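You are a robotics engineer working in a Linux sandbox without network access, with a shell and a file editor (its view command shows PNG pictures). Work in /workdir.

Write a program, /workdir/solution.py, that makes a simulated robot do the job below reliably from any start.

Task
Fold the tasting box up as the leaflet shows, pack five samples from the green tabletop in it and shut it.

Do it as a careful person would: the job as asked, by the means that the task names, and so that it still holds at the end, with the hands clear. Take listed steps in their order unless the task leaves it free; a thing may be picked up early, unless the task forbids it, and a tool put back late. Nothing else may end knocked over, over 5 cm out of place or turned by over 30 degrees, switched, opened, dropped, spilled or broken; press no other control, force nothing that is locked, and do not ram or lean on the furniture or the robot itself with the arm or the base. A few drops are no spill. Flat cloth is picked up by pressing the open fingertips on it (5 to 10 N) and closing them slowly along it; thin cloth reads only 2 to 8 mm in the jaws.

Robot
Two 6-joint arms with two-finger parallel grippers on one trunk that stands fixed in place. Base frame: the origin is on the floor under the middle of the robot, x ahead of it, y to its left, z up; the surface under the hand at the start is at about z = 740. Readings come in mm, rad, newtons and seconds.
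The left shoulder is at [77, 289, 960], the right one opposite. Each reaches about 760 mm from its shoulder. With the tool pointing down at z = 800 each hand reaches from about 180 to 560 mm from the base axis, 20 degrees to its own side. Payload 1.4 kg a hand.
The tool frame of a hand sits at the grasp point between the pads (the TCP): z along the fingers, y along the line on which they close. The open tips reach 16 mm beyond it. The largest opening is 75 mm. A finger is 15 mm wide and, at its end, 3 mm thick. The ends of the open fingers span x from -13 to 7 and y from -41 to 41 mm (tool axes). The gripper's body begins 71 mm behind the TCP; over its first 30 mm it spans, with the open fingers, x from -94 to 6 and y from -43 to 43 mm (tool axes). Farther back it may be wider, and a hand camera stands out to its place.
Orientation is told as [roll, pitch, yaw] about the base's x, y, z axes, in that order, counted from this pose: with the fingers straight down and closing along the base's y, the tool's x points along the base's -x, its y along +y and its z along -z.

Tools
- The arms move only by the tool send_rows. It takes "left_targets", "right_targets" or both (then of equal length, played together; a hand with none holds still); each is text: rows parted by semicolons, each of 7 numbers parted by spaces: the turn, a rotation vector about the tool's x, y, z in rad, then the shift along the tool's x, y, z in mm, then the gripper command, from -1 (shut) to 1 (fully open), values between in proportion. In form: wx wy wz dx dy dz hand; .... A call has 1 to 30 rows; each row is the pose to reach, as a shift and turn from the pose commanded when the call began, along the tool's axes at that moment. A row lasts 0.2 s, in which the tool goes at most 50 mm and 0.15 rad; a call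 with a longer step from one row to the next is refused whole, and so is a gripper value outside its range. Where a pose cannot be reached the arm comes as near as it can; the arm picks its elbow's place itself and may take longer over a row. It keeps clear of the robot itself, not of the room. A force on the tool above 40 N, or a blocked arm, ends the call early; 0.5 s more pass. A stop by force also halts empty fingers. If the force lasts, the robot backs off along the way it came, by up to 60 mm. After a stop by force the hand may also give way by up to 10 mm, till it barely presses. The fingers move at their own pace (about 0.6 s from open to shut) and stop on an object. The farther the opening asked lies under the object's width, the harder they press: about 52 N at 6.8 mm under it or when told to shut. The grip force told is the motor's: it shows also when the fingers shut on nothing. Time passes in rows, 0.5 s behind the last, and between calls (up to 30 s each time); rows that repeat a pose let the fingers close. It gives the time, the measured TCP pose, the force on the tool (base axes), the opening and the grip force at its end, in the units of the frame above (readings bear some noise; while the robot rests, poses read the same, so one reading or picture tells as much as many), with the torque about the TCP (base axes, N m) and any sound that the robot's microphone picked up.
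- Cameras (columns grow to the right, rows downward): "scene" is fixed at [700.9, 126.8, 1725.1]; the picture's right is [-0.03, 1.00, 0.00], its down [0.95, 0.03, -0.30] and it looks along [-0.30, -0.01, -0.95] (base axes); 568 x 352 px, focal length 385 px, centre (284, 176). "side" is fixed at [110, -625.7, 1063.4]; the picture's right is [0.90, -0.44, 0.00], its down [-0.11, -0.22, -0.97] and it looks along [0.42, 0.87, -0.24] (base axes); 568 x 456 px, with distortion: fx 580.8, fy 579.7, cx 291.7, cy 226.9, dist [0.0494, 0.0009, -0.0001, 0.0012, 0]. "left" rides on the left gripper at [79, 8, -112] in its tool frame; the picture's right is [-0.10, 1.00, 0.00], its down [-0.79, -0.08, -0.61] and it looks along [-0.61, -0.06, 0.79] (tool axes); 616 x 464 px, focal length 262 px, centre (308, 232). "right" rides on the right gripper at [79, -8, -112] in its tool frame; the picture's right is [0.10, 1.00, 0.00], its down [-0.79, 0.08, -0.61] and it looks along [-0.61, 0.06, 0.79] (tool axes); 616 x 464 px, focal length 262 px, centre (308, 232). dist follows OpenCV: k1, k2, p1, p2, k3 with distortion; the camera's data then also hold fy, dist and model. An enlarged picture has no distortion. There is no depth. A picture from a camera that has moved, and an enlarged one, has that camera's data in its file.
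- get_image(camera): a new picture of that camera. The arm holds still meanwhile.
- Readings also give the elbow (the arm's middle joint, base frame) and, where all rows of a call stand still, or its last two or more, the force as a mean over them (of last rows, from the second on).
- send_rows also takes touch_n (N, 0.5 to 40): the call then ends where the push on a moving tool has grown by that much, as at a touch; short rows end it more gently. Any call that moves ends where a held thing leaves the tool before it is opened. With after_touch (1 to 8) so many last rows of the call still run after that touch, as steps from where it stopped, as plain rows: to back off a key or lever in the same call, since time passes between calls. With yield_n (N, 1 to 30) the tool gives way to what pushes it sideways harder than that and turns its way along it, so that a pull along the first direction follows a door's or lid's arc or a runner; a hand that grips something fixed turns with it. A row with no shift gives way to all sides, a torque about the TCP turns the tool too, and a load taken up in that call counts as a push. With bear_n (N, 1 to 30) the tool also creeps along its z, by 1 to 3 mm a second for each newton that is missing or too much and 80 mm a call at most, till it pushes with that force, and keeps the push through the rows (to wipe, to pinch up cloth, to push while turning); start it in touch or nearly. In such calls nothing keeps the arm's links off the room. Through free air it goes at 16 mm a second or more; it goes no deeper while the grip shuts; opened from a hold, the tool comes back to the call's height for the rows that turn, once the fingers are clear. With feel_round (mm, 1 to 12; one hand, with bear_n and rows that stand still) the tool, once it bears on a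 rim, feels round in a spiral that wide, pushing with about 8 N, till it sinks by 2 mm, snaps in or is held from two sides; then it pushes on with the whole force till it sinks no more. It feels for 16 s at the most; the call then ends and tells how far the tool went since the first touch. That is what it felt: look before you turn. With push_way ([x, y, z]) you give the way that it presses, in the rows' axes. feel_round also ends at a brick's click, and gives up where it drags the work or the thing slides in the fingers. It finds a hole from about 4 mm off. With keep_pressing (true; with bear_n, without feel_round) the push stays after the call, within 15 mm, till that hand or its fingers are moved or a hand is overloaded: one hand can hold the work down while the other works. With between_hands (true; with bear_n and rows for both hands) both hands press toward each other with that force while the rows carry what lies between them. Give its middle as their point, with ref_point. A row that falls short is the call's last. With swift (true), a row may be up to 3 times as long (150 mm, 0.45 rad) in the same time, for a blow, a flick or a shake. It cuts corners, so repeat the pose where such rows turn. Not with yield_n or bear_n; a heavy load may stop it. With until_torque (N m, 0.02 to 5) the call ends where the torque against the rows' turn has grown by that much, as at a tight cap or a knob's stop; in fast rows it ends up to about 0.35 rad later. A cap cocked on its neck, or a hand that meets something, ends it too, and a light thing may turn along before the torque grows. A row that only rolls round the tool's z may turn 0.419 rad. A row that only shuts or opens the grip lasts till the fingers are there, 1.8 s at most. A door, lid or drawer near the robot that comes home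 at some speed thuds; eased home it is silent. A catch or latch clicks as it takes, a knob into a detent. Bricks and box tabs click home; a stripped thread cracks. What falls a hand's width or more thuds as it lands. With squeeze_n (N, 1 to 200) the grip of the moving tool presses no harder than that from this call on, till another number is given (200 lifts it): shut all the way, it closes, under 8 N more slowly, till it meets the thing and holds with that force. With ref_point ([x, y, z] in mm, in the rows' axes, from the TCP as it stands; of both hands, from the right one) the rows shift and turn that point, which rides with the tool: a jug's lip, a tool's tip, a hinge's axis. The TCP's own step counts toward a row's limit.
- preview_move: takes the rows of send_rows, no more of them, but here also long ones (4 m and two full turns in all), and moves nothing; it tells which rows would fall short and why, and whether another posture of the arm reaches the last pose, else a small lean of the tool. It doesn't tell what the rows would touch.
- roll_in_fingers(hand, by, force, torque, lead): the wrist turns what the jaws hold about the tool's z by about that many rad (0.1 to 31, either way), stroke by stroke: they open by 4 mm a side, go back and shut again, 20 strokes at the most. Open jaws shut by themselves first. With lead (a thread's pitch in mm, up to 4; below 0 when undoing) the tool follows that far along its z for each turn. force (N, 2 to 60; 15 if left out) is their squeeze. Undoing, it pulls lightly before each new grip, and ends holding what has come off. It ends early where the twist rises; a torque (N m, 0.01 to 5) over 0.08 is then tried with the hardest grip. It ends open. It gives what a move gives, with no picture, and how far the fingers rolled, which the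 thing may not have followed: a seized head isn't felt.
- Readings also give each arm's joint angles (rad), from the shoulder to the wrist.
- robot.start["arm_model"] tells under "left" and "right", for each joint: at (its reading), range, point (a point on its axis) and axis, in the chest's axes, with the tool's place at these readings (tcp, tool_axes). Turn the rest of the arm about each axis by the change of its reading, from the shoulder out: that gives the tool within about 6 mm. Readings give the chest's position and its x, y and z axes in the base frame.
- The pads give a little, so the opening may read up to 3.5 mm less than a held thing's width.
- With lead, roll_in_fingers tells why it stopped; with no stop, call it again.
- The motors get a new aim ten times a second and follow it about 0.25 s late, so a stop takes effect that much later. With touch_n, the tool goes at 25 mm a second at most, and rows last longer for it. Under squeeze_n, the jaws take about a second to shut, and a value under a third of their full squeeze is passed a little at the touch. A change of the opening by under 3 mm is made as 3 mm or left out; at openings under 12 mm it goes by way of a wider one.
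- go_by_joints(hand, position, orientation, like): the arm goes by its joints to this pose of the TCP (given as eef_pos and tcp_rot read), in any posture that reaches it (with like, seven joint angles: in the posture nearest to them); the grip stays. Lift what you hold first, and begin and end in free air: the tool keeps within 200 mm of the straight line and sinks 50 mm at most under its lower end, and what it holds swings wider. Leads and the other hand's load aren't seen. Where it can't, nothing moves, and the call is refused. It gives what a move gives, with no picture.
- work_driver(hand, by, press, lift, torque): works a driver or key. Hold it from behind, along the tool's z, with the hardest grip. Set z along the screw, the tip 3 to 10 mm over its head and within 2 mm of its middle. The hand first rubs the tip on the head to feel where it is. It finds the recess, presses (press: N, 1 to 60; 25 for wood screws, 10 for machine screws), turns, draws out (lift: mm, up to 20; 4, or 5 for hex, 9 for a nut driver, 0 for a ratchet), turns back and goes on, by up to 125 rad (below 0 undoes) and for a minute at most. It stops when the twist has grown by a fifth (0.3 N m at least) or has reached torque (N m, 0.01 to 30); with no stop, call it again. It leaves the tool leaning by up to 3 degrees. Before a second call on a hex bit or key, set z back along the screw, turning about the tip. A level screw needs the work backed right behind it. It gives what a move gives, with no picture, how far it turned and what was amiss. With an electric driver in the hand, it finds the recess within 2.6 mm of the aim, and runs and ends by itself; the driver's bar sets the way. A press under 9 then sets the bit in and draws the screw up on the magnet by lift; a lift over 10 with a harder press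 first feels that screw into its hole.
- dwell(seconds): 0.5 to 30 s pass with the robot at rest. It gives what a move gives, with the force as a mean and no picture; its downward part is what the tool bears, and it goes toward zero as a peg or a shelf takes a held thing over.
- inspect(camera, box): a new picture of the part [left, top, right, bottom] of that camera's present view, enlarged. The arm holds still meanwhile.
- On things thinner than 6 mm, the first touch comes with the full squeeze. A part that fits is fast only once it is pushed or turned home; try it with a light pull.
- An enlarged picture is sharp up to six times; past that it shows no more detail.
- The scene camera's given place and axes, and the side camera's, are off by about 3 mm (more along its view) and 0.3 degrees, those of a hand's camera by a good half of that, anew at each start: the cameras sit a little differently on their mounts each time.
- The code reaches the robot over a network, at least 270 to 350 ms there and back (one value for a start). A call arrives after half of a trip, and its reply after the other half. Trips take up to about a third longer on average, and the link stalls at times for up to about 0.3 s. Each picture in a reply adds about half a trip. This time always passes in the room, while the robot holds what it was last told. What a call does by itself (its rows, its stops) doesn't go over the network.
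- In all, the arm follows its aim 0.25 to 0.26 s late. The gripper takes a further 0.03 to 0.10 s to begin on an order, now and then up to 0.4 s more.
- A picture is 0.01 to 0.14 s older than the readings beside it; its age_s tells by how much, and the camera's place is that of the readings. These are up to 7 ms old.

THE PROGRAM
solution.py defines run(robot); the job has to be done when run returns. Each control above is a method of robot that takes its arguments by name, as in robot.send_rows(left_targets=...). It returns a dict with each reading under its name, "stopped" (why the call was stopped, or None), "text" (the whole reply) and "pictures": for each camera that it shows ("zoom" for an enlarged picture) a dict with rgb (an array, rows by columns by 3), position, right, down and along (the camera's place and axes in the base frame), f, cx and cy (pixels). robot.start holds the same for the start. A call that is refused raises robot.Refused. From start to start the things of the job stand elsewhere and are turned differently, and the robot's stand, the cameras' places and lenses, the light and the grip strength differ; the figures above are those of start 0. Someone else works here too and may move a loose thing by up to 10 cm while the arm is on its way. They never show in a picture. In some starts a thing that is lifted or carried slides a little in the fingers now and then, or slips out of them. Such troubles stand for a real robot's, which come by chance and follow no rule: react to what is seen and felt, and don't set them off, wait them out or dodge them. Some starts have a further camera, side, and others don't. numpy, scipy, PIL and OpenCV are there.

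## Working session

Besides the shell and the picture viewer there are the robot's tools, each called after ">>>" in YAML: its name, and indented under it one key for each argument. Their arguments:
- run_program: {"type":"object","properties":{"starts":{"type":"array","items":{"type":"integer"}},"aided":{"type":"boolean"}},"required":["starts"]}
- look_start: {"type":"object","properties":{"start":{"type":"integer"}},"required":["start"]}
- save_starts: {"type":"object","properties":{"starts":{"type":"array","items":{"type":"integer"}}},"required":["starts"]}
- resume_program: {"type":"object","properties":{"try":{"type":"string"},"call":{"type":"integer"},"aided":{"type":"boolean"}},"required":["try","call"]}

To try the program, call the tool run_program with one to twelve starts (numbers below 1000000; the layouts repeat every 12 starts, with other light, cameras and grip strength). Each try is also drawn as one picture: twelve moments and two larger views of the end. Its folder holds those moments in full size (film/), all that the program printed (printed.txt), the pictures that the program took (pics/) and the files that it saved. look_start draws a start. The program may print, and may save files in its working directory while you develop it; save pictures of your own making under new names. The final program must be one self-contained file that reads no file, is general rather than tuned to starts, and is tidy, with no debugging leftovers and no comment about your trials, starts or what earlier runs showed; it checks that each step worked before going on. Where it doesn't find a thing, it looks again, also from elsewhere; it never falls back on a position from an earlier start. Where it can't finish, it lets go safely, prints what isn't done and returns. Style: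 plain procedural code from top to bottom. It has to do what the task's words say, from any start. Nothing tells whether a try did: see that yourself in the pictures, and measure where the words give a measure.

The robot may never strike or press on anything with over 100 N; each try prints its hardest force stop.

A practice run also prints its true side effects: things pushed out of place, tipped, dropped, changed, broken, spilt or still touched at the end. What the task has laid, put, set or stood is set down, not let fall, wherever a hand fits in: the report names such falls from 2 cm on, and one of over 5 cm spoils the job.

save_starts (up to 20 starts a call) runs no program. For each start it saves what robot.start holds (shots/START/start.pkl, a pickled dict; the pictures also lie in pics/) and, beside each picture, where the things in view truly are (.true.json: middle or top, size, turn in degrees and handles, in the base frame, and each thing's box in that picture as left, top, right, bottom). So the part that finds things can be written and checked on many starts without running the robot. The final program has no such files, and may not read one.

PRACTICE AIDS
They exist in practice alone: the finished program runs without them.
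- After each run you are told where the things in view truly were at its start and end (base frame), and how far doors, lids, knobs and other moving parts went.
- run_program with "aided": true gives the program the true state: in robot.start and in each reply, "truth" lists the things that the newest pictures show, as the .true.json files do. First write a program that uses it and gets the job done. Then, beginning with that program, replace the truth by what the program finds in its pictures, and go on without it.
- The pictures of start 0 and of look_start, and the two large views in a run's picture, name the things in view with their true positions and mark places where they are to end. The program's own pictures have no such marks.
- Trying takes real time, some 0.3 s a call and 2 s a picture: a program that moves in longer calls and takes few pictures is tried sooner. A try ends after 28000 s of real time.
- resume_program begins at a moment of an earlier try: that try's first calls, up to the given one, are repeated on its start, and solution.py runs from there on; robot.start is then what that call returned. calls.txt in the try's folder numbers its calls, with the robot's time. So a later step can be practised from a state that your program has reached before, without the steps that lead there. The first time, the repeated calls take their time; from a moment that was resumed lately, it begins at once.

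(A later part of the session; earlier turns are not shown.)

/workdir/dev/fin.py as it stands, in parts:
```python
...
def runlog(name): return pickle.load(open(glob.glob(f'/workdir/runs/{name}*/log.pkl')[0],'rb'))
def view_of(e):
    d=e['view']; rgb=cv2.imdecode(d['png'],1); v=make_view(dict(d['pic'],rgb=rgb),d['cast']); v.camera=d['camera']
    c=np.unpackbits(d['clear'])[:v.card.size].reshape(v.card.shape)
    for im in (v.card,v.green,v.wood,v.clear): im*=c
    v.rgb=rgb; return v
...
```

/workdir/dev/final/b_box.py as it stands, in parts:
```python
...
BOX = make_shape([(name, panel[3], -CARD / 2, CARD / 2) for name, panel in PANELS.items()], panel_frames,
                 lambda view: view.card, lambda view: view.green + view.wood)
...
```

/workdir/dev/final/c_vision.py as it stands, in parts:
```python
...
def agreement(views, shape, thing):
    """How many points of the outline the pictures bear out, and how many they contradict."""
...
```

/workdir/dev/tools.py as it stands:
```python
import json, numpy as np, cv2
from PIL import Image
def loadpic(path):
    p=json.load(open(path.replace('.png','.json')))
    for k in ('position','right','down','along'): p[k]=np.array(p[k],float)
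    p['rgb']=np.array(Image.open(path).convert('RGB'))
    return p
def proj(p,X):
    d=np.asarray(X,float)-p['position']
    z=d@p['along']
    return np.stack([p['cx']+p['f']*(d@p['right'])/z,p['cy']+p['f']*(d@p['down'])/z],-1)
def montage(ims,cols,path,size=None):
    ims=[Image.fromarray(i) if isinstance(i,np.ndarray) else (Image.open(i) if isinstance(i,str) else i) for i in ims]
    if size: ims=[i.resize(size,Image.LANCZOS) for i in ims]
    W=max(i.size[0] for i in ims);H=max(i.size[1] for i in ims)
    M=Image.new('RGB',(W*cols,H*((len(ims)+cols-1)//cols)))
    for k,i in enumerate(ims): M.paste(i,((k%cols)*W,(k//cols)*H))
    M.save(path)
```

>>> run_program:
  starts: [0,3,7,8]
  aided: true

```text
start 0: the program ran to its end; ended at 749 s after 285 calls; force stops 1, the hardest at 40 N; side effects: none; picture: runs/050_start0/film.png
truly, at the start (base frame, mm): tasting box middle [419.0, 137.0, 741.0], turned 5.0 degrees; sample middle [547.0, -97.0, 751.0], turned -93.0 degrees; tasting box inside top [418.0, 139.0, 743.0], turned 5.0 degrees; sample middle [363.0, -113.0, 751.0], turned -84.0 degrees; sample middle [502.0, -109.0, 751.0], turned -87.0 degrees; sample middle [447.0, -107.0, 751.0], turned -86.0 degrees; sample middle [621.0, -152.0, 751.0], turned -75.0 degrees; tasting box left side middle [297.0, 127.0, 741.0], turned to -0.0 degrees (shut 90.0, open 0.0); tasting box left front ear middle [306.0, 24.0, 741.0], turned to -0.0 degrees (shut 90.0, open 0.0); tasting box left back ear middle [288.0, 228.0, 741.0], turned to 0.0 degrees (shut 90.0, open 0.0); tasting box front wall middle [427.0, 35.0, 741.0], turned to -0.0 degrees (shut 90.0, open 0.0); tasting box wall top middle [430.0, 6.0, 741.0], turned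 to 0.0 degrees (shut 90.0, open 0.0); tasting box back wall middle [410.0, 239.0, 741.0], turned to 0.0 degrees (shut 90.0, open 0.0); tasting box inner wall middle [432.0, -22.0, 741.0], turned to 0.0 degrees (shut 90.0, open 0.0); tasting box left lid wing middle [291.0, 329.0, 741.0], turned to 0.0 degrees (shut 90.0, open 0.0); tasting box right side middle [540.0, 147.0, 741.0], turned to -0.0 degrees (shut 90.0, open 0.0)
truly, at the end (base frame, mm): tasting box middle [408.0, 120.0, 756.0], turned 56.0 degrees; sample middle [547.0, -97.0, 751.0], turned -93.0 degrees; tasting box inside top [407.0, 121.0, 758.0], turned 56.0 degrees; sample middle [363.0, -113.0, 751.0], turned -84.0 degrees; sample middle [502.0, -109.0, 751.0], turned -87.0 degrees; sample middle [447.0, -107.0, 751.0], turned -86.0 degrees; sample middle [621.0, -152.0, 751.0], turned -75.0 degrees; tasting box right lid wing middle [305.0, 325.0, 746.0], turned to 0.9 degrees (shut 90.0, open 0.0); tasting box lid flap middle [173.0, 284.0, 710.0], turned to -1.2 degrees (shut 90.0, open 0.0); tasting box right back ear middle [380.0, 215.0, 793.0], turned to 83.7 degrees (shut 90.0, open 0.0); tasting box lid middle [247.0, 232.0, 730.0], turned to 1.0 degrees (shut 90.0, open 0.0); salver middle [450.0, -298.0, 750.0], turned -90.0 degrees; tasting box back wall middle [324.0, 177.0, 751.0], turned to -13.8 degrees (shut 90.0, open 0.0); tasting box right side middle [460.0, 197.0, 795.0], turned to 88.8 degrees (shut 90.0, open 0.0); tasting box left back ear middle [307.0, 102.0, 773.0], turned to 86.4 degrees (shut 90.0, open 0.0); tasting box left lid wing middle [183.0, 141.0, 714.0], turned to 0.6 degrees (shut 90.0, open 0.0)
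truly, parts that move: tasting box left side turns from 90 (shut) to 0 (open) degrees: -0 at the start, -0 to 123.8 on the way, 89.2 at the end; tasting box left front ear turns from 90 (shut) to 0 (open) degrees: -0 at the start, -0.8 to 147.1 on the way, 89.6 at the end; tasting box left back ear turns from 90 (shut) to 0 (open) degrees: 0 at the start, -0.4 to 148 on the way, 86.4 at the end; tasting box front wall turns from 90 (shut) to 0 (open) degrees: -0 at the start, -2.8 to 90 on the way, 89.5 at the end; tasting box wall top turns from 90 (shut) to 0 (open) degrees: 0 at the start, -0.2 to 96.5 on the way, 79.4 at the end; tasting box back wall turns from 90 (shut) to 0 (open) degrees: 0 at the start, -13.8 to 0.8 on the way, -13.8 at the end; tasting box inner wall turns from 90 (shut) to 0 (open) degrees: 0 at the start, -0.1 to 111.1 on the way, 99.6 at the end; tasting box left lid wing turns from 90 (shut) to 0 (open) degrees: 0 at the start, 0 to 0.6 on the way, 0.6 at the end
raising the sides: stopped in row 21 (left hand): the force on the tool passed its limit at 40 N (the readings are from after the stop); the commanded pose is now the measured one; looking again
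STUCK in raise_back_wall the box was lost from sight rs#68 tei#204 ff#238 rbw#266

start 3: the program ran to its end; ended at 736 s after 306 calls; force stops 3, the hardest at 40 N; side effects: none; picture: runs/050_start3/film.png
truly, at the start (base frame, mm): tasting box middle [504.0, 191.0, 741.0], turned 16.0 degrees; sample middle [406.0, -59.0, 751.0], turned -86.0 degrees; tasting box inside top [504.0, 193.0, 743.0], turned 16.0 degrees; sample middle [486.0, -72.0, 751.0], turned -96.0 degrees; sample middle [719.0, 3.0, 751.0], turned -88.0 degrees; sample middle [596.0, -65.0, 751.0], turned -109.0 degrees; sample middle [535.0, -68.0, 751.0], turned -94.0 degrees; tasting box left back ear middle [359.0, 255.0, 741.0], turned to 0.0 degrees (shut 90.0, open 0.0); tasting box left side middle [387.0, 157.0, 741.0], turned to -0.0 degrees (shut 90.0, open 0.0); tasting box back wall middle [476.0, 289.0, 741.0], turned to 0.0 degrees (shut 90.0, open 0.0); tasting box left lid wing middle [342.0, 355.0, 741.0], turned to 0.0 degrees (shut 90.0, open 0.0); tasting box left front ear middle [415.0, 59.0, 741.0], turned to -0.0 degrees (shut 90.0, open 0.0); tasting box lid middle [450.0, 383.0, 741.0], turned to 0.0 degrees (shut 90.0, open 0.0); tasting box front wall middle [533.0, 93.0, 741.0], turned to -0.0 degrees (shut 90.0, open 0.0); tasting box wall top middle [540.0, 65.0, 741.0], turned to 0.0 degrees (shut 90.0, open 0.0); tasting box inner wall middle [548.0, 38.0, 741.0], turned to 0.0 degrees (shut 90.0, open 0.0)
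truly, at the end (base frame, mm): tasting box middle [501.0, 210.0, 742.0], turned -2.0 degrees; sample middle [406.0, -59.0, 751.0], turned -86.0 degrees; tasting box inside top [501.0, 212.0, 743.0], turned -2.0 degrees; sample middle [486.0, -72.0, 751.0], turned -96.0 degrees; sample middle [719.0, 3.0, 751.0], turned -88.0 degrees; sample middle [596.0, -65.0, 751.0], turned -109.0 degrees; sample middle [535.0, -68.0, 751.0], turned -94.0 degrees; tasting box left back ear middle [424.0, 287.0, 776.0], turned to 86.9 degrees (shut 90.0, open 0.0); tasting box left side middle [395.0, 213.0, 765.0], turned to 67.8 degrees (shut 90.0, open 0.0); tasting box back wall middle [504.0, 312.0, 742.0], turned to -0.2 degrees (shut 90.0, open 0.0); tasting box left front ear middle [420.0, 135.0, 776.0], turned to 81.5 degrees (shut 90.0, open 0.0); tasting box right back ear middle [578.0, 285.0, 773.0], turned to 83.2 degrees (shut 90.0, open 0.0); tasting box inner wall middle [497.0, 51.0, 742.0], turned to 0.3 degrees (shut 90.0, open 0.0); tasting box left lid wing middle [395.0, 416.0, 742.0], turned to 0.1 degrees (shut 90.0, open 0.0); tasting box wall top middle [498.0, 79.0, 742.0], turned to -0.0 degrees (shut 90.0, open 0.0); tasting box lid middle [507.0, 409.0, 741.0], turned to 0.2 degrees (shut 90.0, open 0.0)
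truly, parts that move: tasting box left back ear turns from 90 (shut) to 0 (open) degrees: 0 at the start, -0.5 to 148 on the way, 86.9 at the end; tasting box left side turns from 90 (shut) to 0 (open) degrees: -0 at the start, -0 to 130.7 on the way, 67.8 at the end; tasting box back wall turns from 90 (shut) to 0 (open) degrees: 0 at the start, -1.1 to 0.6 on the way, -0.2 at the end; tasting box left lid wing turns from 90 (shut) to 0 (open) degrees: 0 at the start, 0 to 0.1 on the way, 0.1 at the end; tasting box left front ear turns from 90 (shut) to 0 (open) degrees: -0 at the start, -0.7 to 147 on the way, 81.5 at the end; tasting box lid turns from 90 (shut) to 0 (open) degrees: 0 at the start, -0.2 to 0.2 on the way, 0.2 at the end; tasting box front wall turns from 90 (shut) to 0 (open) degrees: -0 at the start, -2 to 1 on the way, 0 at the end; tasting box wall top turns from 90 (shut) to 0 (open) degrees: 0 at the start, -0.2 to 0.4 on the way, -0 at the end
raising the sides: stopped in row 5 (left hand): the force on the tool passed its limit at 40 N (the readings are from after the stop); the commanded pose is now the measured one; looking again
raising the sides: stopped in row 22 (left hand): the force on the tool passed its limit at 40 N (the readings are from after the stop); the commanded pose is now the measured one; looking again
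raising the sides: stopped in row 8 (left hand): the force on the tool passed its limit at 40 N (the readings are from after the stop); the commanded pose is now the measured one; looking again
folding the front wall: the right hand cannot reach there; looking again
folding the front wall: the right hand cannot reach there; looking again
folding the front wall: the right hand cannot reach there; looking again
folding the front wall: the right hand cannot reach there; looking again
folding the front wall: the right hand cannot reach there; looking again
STUCK in fold_front folding the front wall rs#68 tei#220 ff#261

start 7: the program ran to its end; ended at 703 s after 264 calls; force stops 0; side effects: none; picture: runs/050_start7/film.png
truly, at the start (base frame, mm): tasting box middle [348.0, 45.0, 741.0], turned -21.0 degrees; sample middle [540.0, -226.0, 751.0], turned -100.0 degrees; tasting box inside top [349.0, 47.0, 743.0], turned -21.0 degrees; sample middle [423.0, -194.0, 751.0], turned -61.0 degrees; sample middle [256.0, -227.0, 751.0], turned -97.0 degrees; sample middle [516.0, -102.0, 751.0], turned -88.0 degrees; sample middle [323.0, -228.0, 751.0], turned -91.0 degrees; tasting box left front ear middle [198.0, -8.0, 741.0], turned to -0.0 degrees (shut 90.0, open 0.0); tasting box front wall middle [312.0, -51.0, 741.0], turned to -0.0 degrees (shut 90.0, open 0.0); tasting box left side middle [234.0, 88.0, 741.0], turned to -0.0 degrees (shut 90.0, open 0.0); tasting box wall top middle [302.0, -78.0, 741.0], turned to 0.0 degrees (shut 90.0, open 0.0); tasting box inner wall middle [292.0, -104.0, 741.0], turned to 0.0 degrees (shut 90.0, open 0.0); salver middle [350.0, -398.0, 750.0], turned -90.0 degrees; tasting box left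 back ear middle [270.0, 183.0, 741.0], turned to 0.0 degrees (shut 90.0, open 0.0); tasting box right front ear middle [426.0, -94.0, 741.0], turned to -0.0 degrees (shut 90.0, open 0.0); tasting box back wall middle [384.0, 141.0, 741.0], turned to 0.0 degrees (shut 90.0, open 0.0)
truly, at the end (base frame, mm): tasting box middle [402.0, 65.0, 741.0], turned 0.0 degrees; sample middle [540.0, -226.0, 751.0], turned -100.0 degrees; tasting box inside top [402.0, 66.0, 743.0], turned 0.0 degrees; sample middle [423.0, -194.0, 751.0], turned -61.0 degrees; sample middle [256.0, -227.0, 751.0], turned -97.0 degrees; sample middle [516.0, -102.0, 751.0], turned -88.0 degrees; sample middle [323.0, -228.0, 751.0], turned -91.0 degrees; tasting box wall top middle [403.0, -9.0, 793.0], turned to 79.8 degrees (shut 90.0, open 0.0); tasting box left front ear middle [335.0, -9.0, 767.0], turned to 89.6 degrees (shut 90.0, open 0.0); tasting box inner wall middle [403.0, -5.0, 769.0], turned to 99.2 degrees (shut 90.0, open 0.0); tasting box front wall middle [403.0, -12.0, 767.0], turned to 89.5 degrees (shut 90.0, open 0.0); tasting box left side middle [305.0, 64.0, 767.0], turned to 89.3 degrees (shut 90.0, open 0.0); tasting box left back ear middle [333.0, 139.0, 767.0], turned to 86.8 degrees (shut 90.0, open 0.0); tasting box right front ear middle [470.0, -8.0, 768.0], turned to 89.6 degrees (shut 90.0, open 0.0); tasting box back wall middle [401.0, 167.0, 741.0], turned to 0.0 degrees (shut 90.0, open 0.0); tasting box right side middle [499.0, 66.0, 767.0], turned to 88.7 degrees (shut 90.0, open 0.0)
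truly, parts that move: tasting box left front ear turns from 90 (shut) to 0 (open) degrees: -0 at the start, -0.8 to 146.3 on the way, 89.6 at the end; tasting box front wall turns from 90 (shut) to 0 (open) degrees: -0 at the start, -1.6 to 90.2 on the way, 89.5 at the end; tasting box left side turns from 90 (shut) to 0 (open) degrees: -0 at the start, -0 to 121.1 on the way, 89.3 at the end; tasting box wall top turns from 90 (shut) to 0 (open) degrees: 0 at the start, -0.2 to 95.8 on the way, 79.8 at the end; tasting box inner wall turns from 90 (shut) to 0 (open) degrees: 0 at the start, 0 to 110.6 on the way, 99.2 at the end; tasting box left back ear turns from 90 (shut) to 0 (open) degrees: 0 at the start, -0.4 to 148.1 on the way, 86.8 at the end; tasting box right front ear turns from 90 (shut) to 0 (open) degrees: -0 at the start, -2 to 140 on the way, 89.6 at the end; tasting box back wall turns from 90 (shut) to 0 (open) degrees: 0 at the start, -0.8 to 0.6 on the way, 0 at the end
folding the front wall: a pose was out of reach; looking again
STUCK in raise_back_wall a pose was out of reach rs#67 tei#182 ff#223 rbw#259

start 8: the program ran to its end; ended at 184 s after 74 calls; force stops 0; side effects: none; picture: runs/050_start8/film.png
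truly, at the start (base frame, mm): tasting box middle [470.0, 35.0, 742.0], turned -5.0 degrees; sample middle [316.0, -150.0, 751.0], turned -101.0 degrees; tasting box inside top [470.0, 36.0, 743.0], turned -5.0 degrees; sample middle [394.0, -260.0, 751.0], turned -84.0 degrees; sample middle [510.0, -228.0, 751.0], turned -93.0 degrees; sample middle [577.0, -328.0, 751.0], turned -118.0 degrees; sample middle [462.0, -241.0, 751.0], turned -93.0 degrees; tasting box left side middle [348.0, 45.0, 742.0], turned to 0.0 degrees (shut 90.0, open 0.0); tasting box left front ear middle [340.0, -57.0, 741.0], turned to 0.0 degrees (shut 90.0, open 0.0); tasting box left back ear middle [357.0, 146.0, 742.0], turned to 0.0 degrees (shut 90.0, open 0.0); tasting box inner wall middle [456.0, -124.0, 741.0], turned to 0.0 degrees (shut 90.0, open 0.0); salver middle [400.0, -448.0, 750.0], turned -90.0 degrees; tasting box front wall middle [461.0, -67.0, 741.0], turned to 0.0 degrees (shut 90.0, open 0.0); tasting box wall top middle [459.0, -96.0, 741.0], turned to 0.0 degrees (shut 90.0, open 0.0); tasting box back wall middle [479.0, 136.0, 742.0], turned to -0.0 degrees (shut 90.0, open 0.0); tasting box left lid wing middle [376.0, 246.0, 742.0], turned to 0.0 degrees (shut 90.0, open 0.0)
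truly, at the end (base frame, mm): tasting box middle [470.0, 35.0, 742.0], turned -5.0 degrees; sample middle [316.0, -150.0, 751.0], turned -101.0 degrees; tasting box inside top [470.0, 36.0, 743.0], turned -5.0 degrees; sample middle [394.0, -260.0, 751.0], turned -84.0 degrees; sample middle [510.0, -228.0, 751.0], turned -93.0 degrees; sample middle [577.0, -328.0, 751.0], turned -118.0 degrees; sample middle [462.0, -241.0, 751.0], turned -93.0 degrees; salver middle [400.0, -448.0, 750.0], turned -90.0 degrees; tasting box left lid wing middle [376.0, 246.0, 742.0], turned to 0.0 degrees (shut 90.0, open 0.0); tasting box lid flap middle [495.0, 325.0, 741.0], turned to -0.0 degrees (shut 90.0, open 0.0); tasting box lid middle [487.0, 233.0, 742.0], turned to -0.0 degrees (shut 90.0, open 0.0); tasting box left back ear middle [357.0, 146.0, 742.0], turned to 0.0 degrees (shut 90.0, open 0.0)
truly, parts that move: tasting box left side turns from 90 (shut) to 0 (open) degrees: 0 at the start, 0 to 0 on the way, 0 at the end; tasting box left front ear turns from 90 (shut) to 0 (open) degrees: 0 at the start, 0 to 0 on the way, 0 at the end; tasting box left back ear turns from 90 (shut) to 0 (open) degrees: 0 at the start, 0 to 0 on the way, 0 at the end; tasting box inner wall turns from 90 (shut) to 0 (open) degrees: 0 at the start, 0 to 0 on the way, 0 at the end; tasting box front wall turns from 90 (shut) to 0 (open) degrees: 0 at the start, 0 to 0 on the way, 0 at the end; tasting box wall top turns from 90 (shut) to 0 (open) degrees: 0 at the start, 0 to 0 on the way, 0 at the end; tasting box back wall turns from 90 (shut) to 0 (open) degrees: -0 at the start, -0 to -0 on the way, -0 at the end; tasting box left lid wing turns from 90 (shut) to 0 (open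) degrees: 0 at the start, 0 to 0 on the way, 0 at the end
STUCK in raise_sides the box was lost from sight rs#67
```

```bash
cd /workdir; cut -c1-200 runs/050_start8/verb.txt | tail -14; cat dev/v.py; python3 dev/v.py 050_start8 69 70 71 74
```

```text
   4 samples [[320, -150, -9], [513, -226, -2], [397, -258, 6], [578, -327, -27], [464, -240, 1]]
  81 cal left True 13 [3.5 1.6 1.4 2.9 2.7 2.2 2.7 0.8 2.4 1.8 1.4 1.9 1.7]
  81     [  6.9 -12.3   3.2  59.8  38.5  -9.    0.    1.5   2.4   8.5  24.6   0.   -2.9  -1.5   0.3  -0.9  -0.5   0.3  -1.3 -17.1  -6.9  20.6  -5.1  -4.9   0.6   3.    3.1  -1.3  -1.8   1.9]
  88 blank x=473 y=32 yaw=-5
 155 cal right True 11 [1.5 0.9 1.1 1.2 1.5 2.  1.2 0.5 1.4 2.2 1.7]
 155     [ -1.4   0.2   3.4  42.3 -27.6 -37.9   0.    1.    0.4   6.    9.   -0.   -3.9  -0.8  -0.5  -0.5  -0.1  -0.5  -1.1 -17.3  -1.4  15.5  -1.4  -4.5   3.3   1.5   1.3  -1.3   0.4  -0.2]
 163 blank x=473 y=32 yaw=-5
 163 samples [[320, -150, -9], [512, -226, -2], [398, -258, 6], [578, -327, -27], [464, -240, 1]]
 163 ==== #67 raise_sides
 163 place x=395 y=160 yaw=-5 room 84
 172   #68 slide l[-22  30  69] e[-2 -5 -1] F[-10   5   0] w0.0 N42 | TRUE [([470.0, 35.0, 742.0], -5.0, 0)] 
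 177   #72 let_go l[-19  29 114] e[ 1 -6 -1] F[-2  0 -4] w22.0 N0 | TRUE [([470.0, 35.0, 742.0], -5.0, 0)] 
 183   #73 slide l[-229  430  196] e[1 0 1] F[4 4 2] w74.5 N0 r[-149 -528  195] e[ 0 -1  0] F[ 4 -3  2] w75.1 N0 | TRUE [([470.0, 35.0, 742.0], -5.0, 0)] 
 183 STUCK the box was lost from sight
exec(open('/workdir/dev/fin.py').read())
import os
# v.py RUN n1 n2 ...: logged views with the fitted outline (from the next look)
g=runlog(sys.argv[1])['log']; ims=[]
for n in map(int,sys.argv[2:]):
    i=[k for k,e in enumerate(g) if e['n']==n][0]; e=g[i]; v=view_of(e)
    box=next((x['box'] for x in g[i:i+4] if 'box' in x), e['view']['box'])
    I=shown(v,BOX,box) if box else shown(v); C=classes(v)
    cv2.putText(I,str(n),(5,20),0,.6,(0,255,255),2)
    ims.append(cv2.resize(I,(560,380))); 
    if os.environ.get('C'): ims.append(cv2.resize(C,(560,380)))
while len(ims)%3 and len(ims)>3: ims.append(ims[0]*0)
cv2.imwrite('/tmp/m.png',np.vstack([np.hstack(ims[i:i+3]) for i in range(0,len(ims),3)])[...,::-1])
```

View /tmp/m.png

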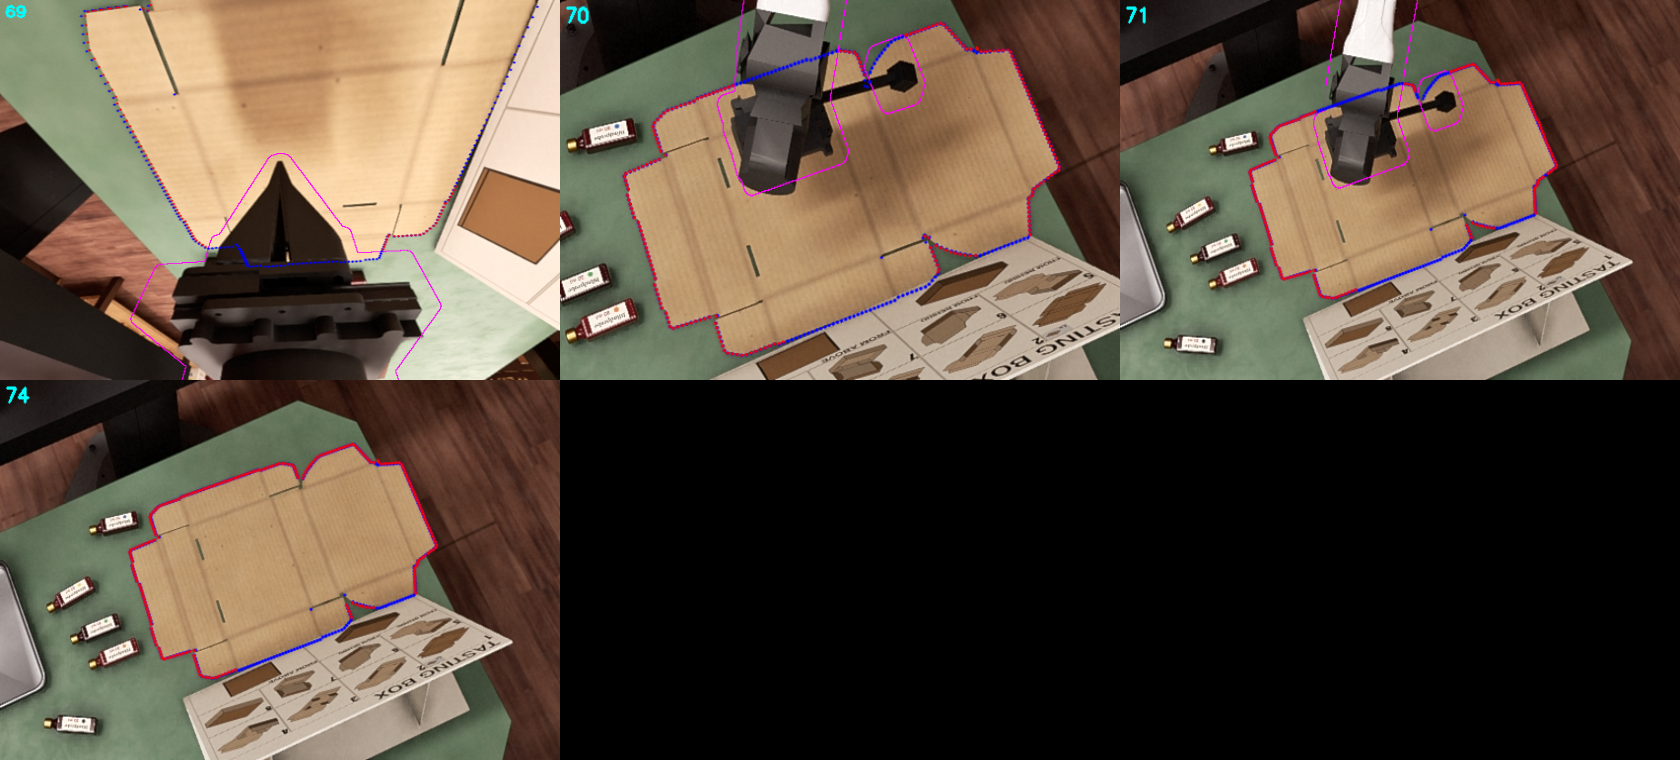

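```bash
cd /workdir; cat > /tmp/a.py <<'E'
exec(open('/workdir/dev/fin.py').read())
g=runlog(sys.argv[1])['log']
for n in map(int,sys.argv[2:]):
    e=[e for e in g if e['n']==n][0]; v=view_of(e); print(n,e['view']['cam'],e['view']['cast'],agreement([v],BOX,e['view']['box']),{k:round(x) for k,x in e['view']['box'].items() if abs(x)>1})
E
python3 /tmp/a.py 050_start8 69 70 71 74; C=1 python3 dev/v.py 050_start8 70; cut -c1-200 runs/050_start0/verb.txt | tail -22
```

```text
69 left [0.06 0.01] (97, 10) {'x': 473, 'y': 32, 'yaw': -5}
70 scene [ 0.03 -0.01] (393, 116) {'x': 473, 'y': 32, 'yaw': -5}
71 scene [ 0.03 -0.01] (367, 115) {'x': 473, 'y': 32, 'yaw': -5}
74 scene [ 0.03 -0.01] (462, 119) {'x': 473, 'y': 32, 'yaw': -5}
 689   #261 lock_front r[ 38 -72  21] e[-7  1  1] F[ 3  2 13] w9.0 N16 | TRUE [([406.0, 64.0, 741.0], 1.0, 0)] iw=104 fw=90 wt=76 nbe=86 ffe=90 ns=89 nfe=90 fs=89
 689 #262 send_rows  {'heard': 'click, click'}
 691   #262 lock_front r[ 37 -72  18] e[-8  1  2] F[-1  0 19] w9.2 N17 | TRUE [([406.0, 64.0, 741.0], 1.0, 0)] iw=100 fw=90 wt=80 nbe=86 ffe=90 ns=89 nfe=90 fs=89
 694   #263 work_on_front l[-101   42   78] e[ 1  0 -2] F[ 0  0 -4] w30.0 N0 r[ 38 -73  75] e[-7  0 -5] F[-2  0 -4] w30.2 N0 | TRUE [([406.0, 64.0, 741.0], 1.0, 0)] wt=80 iw=99 fw=90 ffe=90 nbe=86 ns=
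 694 #266 look l r moved 0: front=91 top=85 inner=95 ns=76 nfe=89 nbe=85 fs=79 ffe=87 fbe=92 x=411 y=67 yaw=1 | TRUE [([406.0, 64.0, 741.0], 1.0, 0)] wt=80 iw=99 fw=90 ffe=90 nbe=86 ns=89 nfe=90 fs=89
 694 ==== #266 raise_back_wall
 702   #267 find_samples r[-144 -547  195] e[-4 -2  0] F[ 6 -5  2] w74.5 N0 | TRUE [([406.0, 64.0, 741.0], 1.0, 0)] nbe=86 ns=89 nfe=90 wt=80 iw=99 fw=90 fbe=84
 702 samples [[368, -109, 6], [551, -93, -1], [451, -103, 5], [624, -148, 17], [506, -105, 3]]
 708   #269 bring_tray l[-123  416  194] e[ 1  1 -1] F[-1 -1 -3] w74.2 N0 | TRUE [([406.0, 64.0, 741.0], 1.0, 0)] nbe=86 fbe=84
 713   #270 hold_tray r[-50 -66  73] e[-8  7 -1] F[0 0 3] w35.5 N0 | TRUE [([406.0, 64.0, 741.0], 1.0, 0)] nfe=90 wt=80 iw=99 fw=90 ns=89 ffe=90 nbe=86 fs=89
 713 #272 look r moved 0: front=91 top=85 inner=95 ns=77 nfe=88 nbe=88 fs=79 ffe=88 fbe=90 x=411 y=67 yaw=1 | TRUE [([406.0, 64.0, 741.0], 1.0, 0)] nfe=90 wt=80 iw=99 fw=90 ns=89 ffe=90 nbe=86 fs=89
 715   #273 settle r[-50 -67  73] e[-8  6 -1] F[-1 -1  3] w35.5 N0 | TRUE [([406.0, 64.0, 741.0], 1.0, 0)] nfe=90 wt=80 iw=99 fw=90 ns=89 ffe=90 nbe=86 fs=89
 717   #274 settle r[-40 -76  73] e[ 2 -3 -1] F[0 1 2] w35.5 N0 | TRUE [([406.0, 64.0, 741.0], 1.0, 0)] nfe=90 wt=80 iw=99 fw=90 ns=89 ffe=90 nbe=86 fs=89 fbe=84
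 718   #275 settle r[-43 -73  73] e[-1  0 -1] F[-1 -2  0] w35.5 N0 | TRUE [([406.0, 64.0, 741.0], 1.0, 0)] nfe=90 wt=80 iw=99 fw=90 ns=89 ffe=90 nbe=86 fs=89 fbe=84
 722   #276 pinch r[-45 -70  15] e[-3  3  1] F[1 1 4] w8.5 N52 | TRUE [([406.0, 63.0, 742.0], 1.0, 0)] nfe=90 iw=100 fw=90 wt=80 ns=89 ffe=90 nbe=86 fs=89
 722 place front=91 top=85 inner=95 ns=77 nfe=88 nbe=88 fs=79 ffe=88 fbe=90 x=420 y=120 yaw=55 room 57
 729   #277 look_at_tray r[-43 -73  15] e[-1  0  1] F[-7 -4  3] w8.5 N52 | TRUE [([415.0, 118.0, 742.0], 55.0, 0)] nfe=90 iw=100 fw=90 wt=80 ns=89 ffe=90 nbe=86 fs=89
 729 #278 look moved 1: front=92 top=85 inner=95 ns=91 nfe=88 nbe=88 fs=87 ffe=88 fbe=90 x=421 y=121 yaw=55 | TRUE [([415.0, 118.0, 742.0], 55.0, 0)] nfe=90 iw=100 fw=90 wt=80 ns=89 ffe=90 nbe=86 fs=8
 734   #279 look_at_tray l[129 272   2] e[0 0 0] F[2 6 1] w62.2 N0 r[-42 -78  17] e[ 0 -5  3] F[-11  -3   3] w8.5 N52 | TRUE [([434.0, 107.0, 788.0], 55.0, 37)] nfe=90 iw=101 fw=90 wt=80 ns=89 ffe=90 
 742   #283 let_go r[-40 -70  76] e[ 2  3 -2] F[ 0 -1 -4] w35.5 N0 | TRUE [([408.0, 120.0, 756.0], 56.0, 8)] wt=79 nfe=90 iw=100 fw=90 ns=89 ffe=90 nbe=86 fs=89 fbe=84
 748   #284 look_at_tray l[214 323 195] e[1 1 0] F[-5 -4 -2] w75.0 N0 r[-573 -227  196] e[-1  4  1] F[ 5 -5  2] w74.5 N0 | TRUE [([408.0, 120.0, 756.0], 56.0, 8)] lf=-1 fbe=84 bw=-14 fs=89 nbe=86
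 748 STUCK the box was lost from sight
```

View /tmp/m.png

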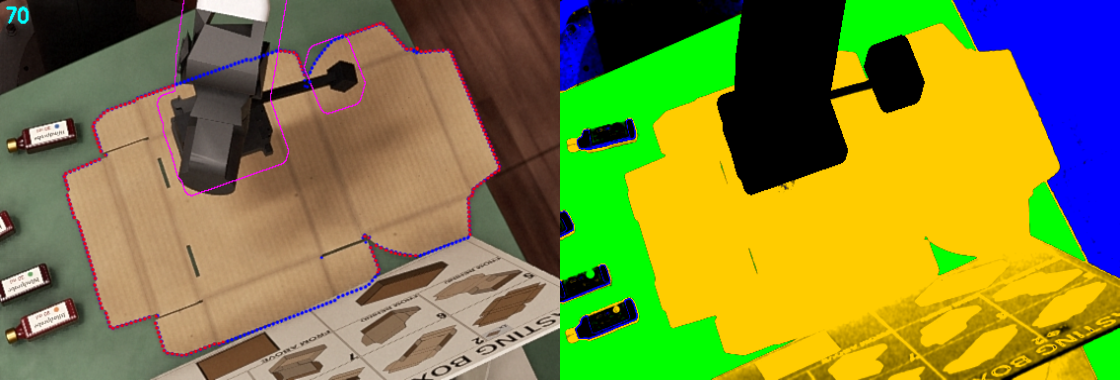

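```bash
cd /workdir; python3 dev/v.py 050_start0 278 280 281; python3 /tmp/a.py 050_start0 280 281 282; grep "#279" runs/050_start0/verb.txt; python3 - <<'E'
exec(open('/workdir/dev/fin.py').read())
g=runlog('050_start0')['log']
for e in g:
    if e['n'] in (279,280,281): print(e['n'],[(t['name'][12:],t['centre'],t.get('now')) for t in e['r'].get('truth',[]) if 'lid' in t['name'] or 'back wall' in t['name']])
E
```

```text
280 left [0.01 0.04] (42, 263) {'front': 92, 'top': 85, 'inner': 95, 'near side': 91, 'near front ear': 88, 'near back ear': 88, 'far side': 87, 'far front ear': 88, 'far back ear': 90, 'x': 421, 'y': 121, 'yaw': 55, 'tip': 40}
281 scene [0.04 0.04] (210, 153) {'front': 92, 'top': 85, 'inner': 95, 'near side': 91, 'near front ear': 88, 'near back ear': 88, 'far side': 87, 'far front ear': 88, 'far back ear': 90, 'x': 421, 'y': 121, 'yaw': 55, 'tip': 40}
282 scene [0.04 0.04] (248, 135) {'front': 92, 'top': 85, 'inner': 95, 'near side': 91, 'near front ear': 88, 'near back ear': 88, 'far side': 87, 'far front ear': 88, 'far back ear': 90, 'x': 421, 'y': 121, 'yaw': 55, 'tip': 40}
 734   #279 look_at_tray l[129 272   2] e[0 0 0] F[2 6 1] w62.2 N0 r[-42 -78  17] e[ 0 -5  3] F[-11  -3   3] w8.5 N52 | TRUE [([434.0, 107.0, 788.0], 55.0, 37)] nfe=90 iw=101 fw=90 wt=80 ns=89 ffe=90 nbe=86 fs=89
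279 [('right lid wing', [348.0, 305.0, 816.0], 0.2)]
280 [('right lid wing', [348.0, 304.0, 816.0], 0.2)]
281 [('right lid wing', [348.0, 304.0, 816.0], 0.2)]
```

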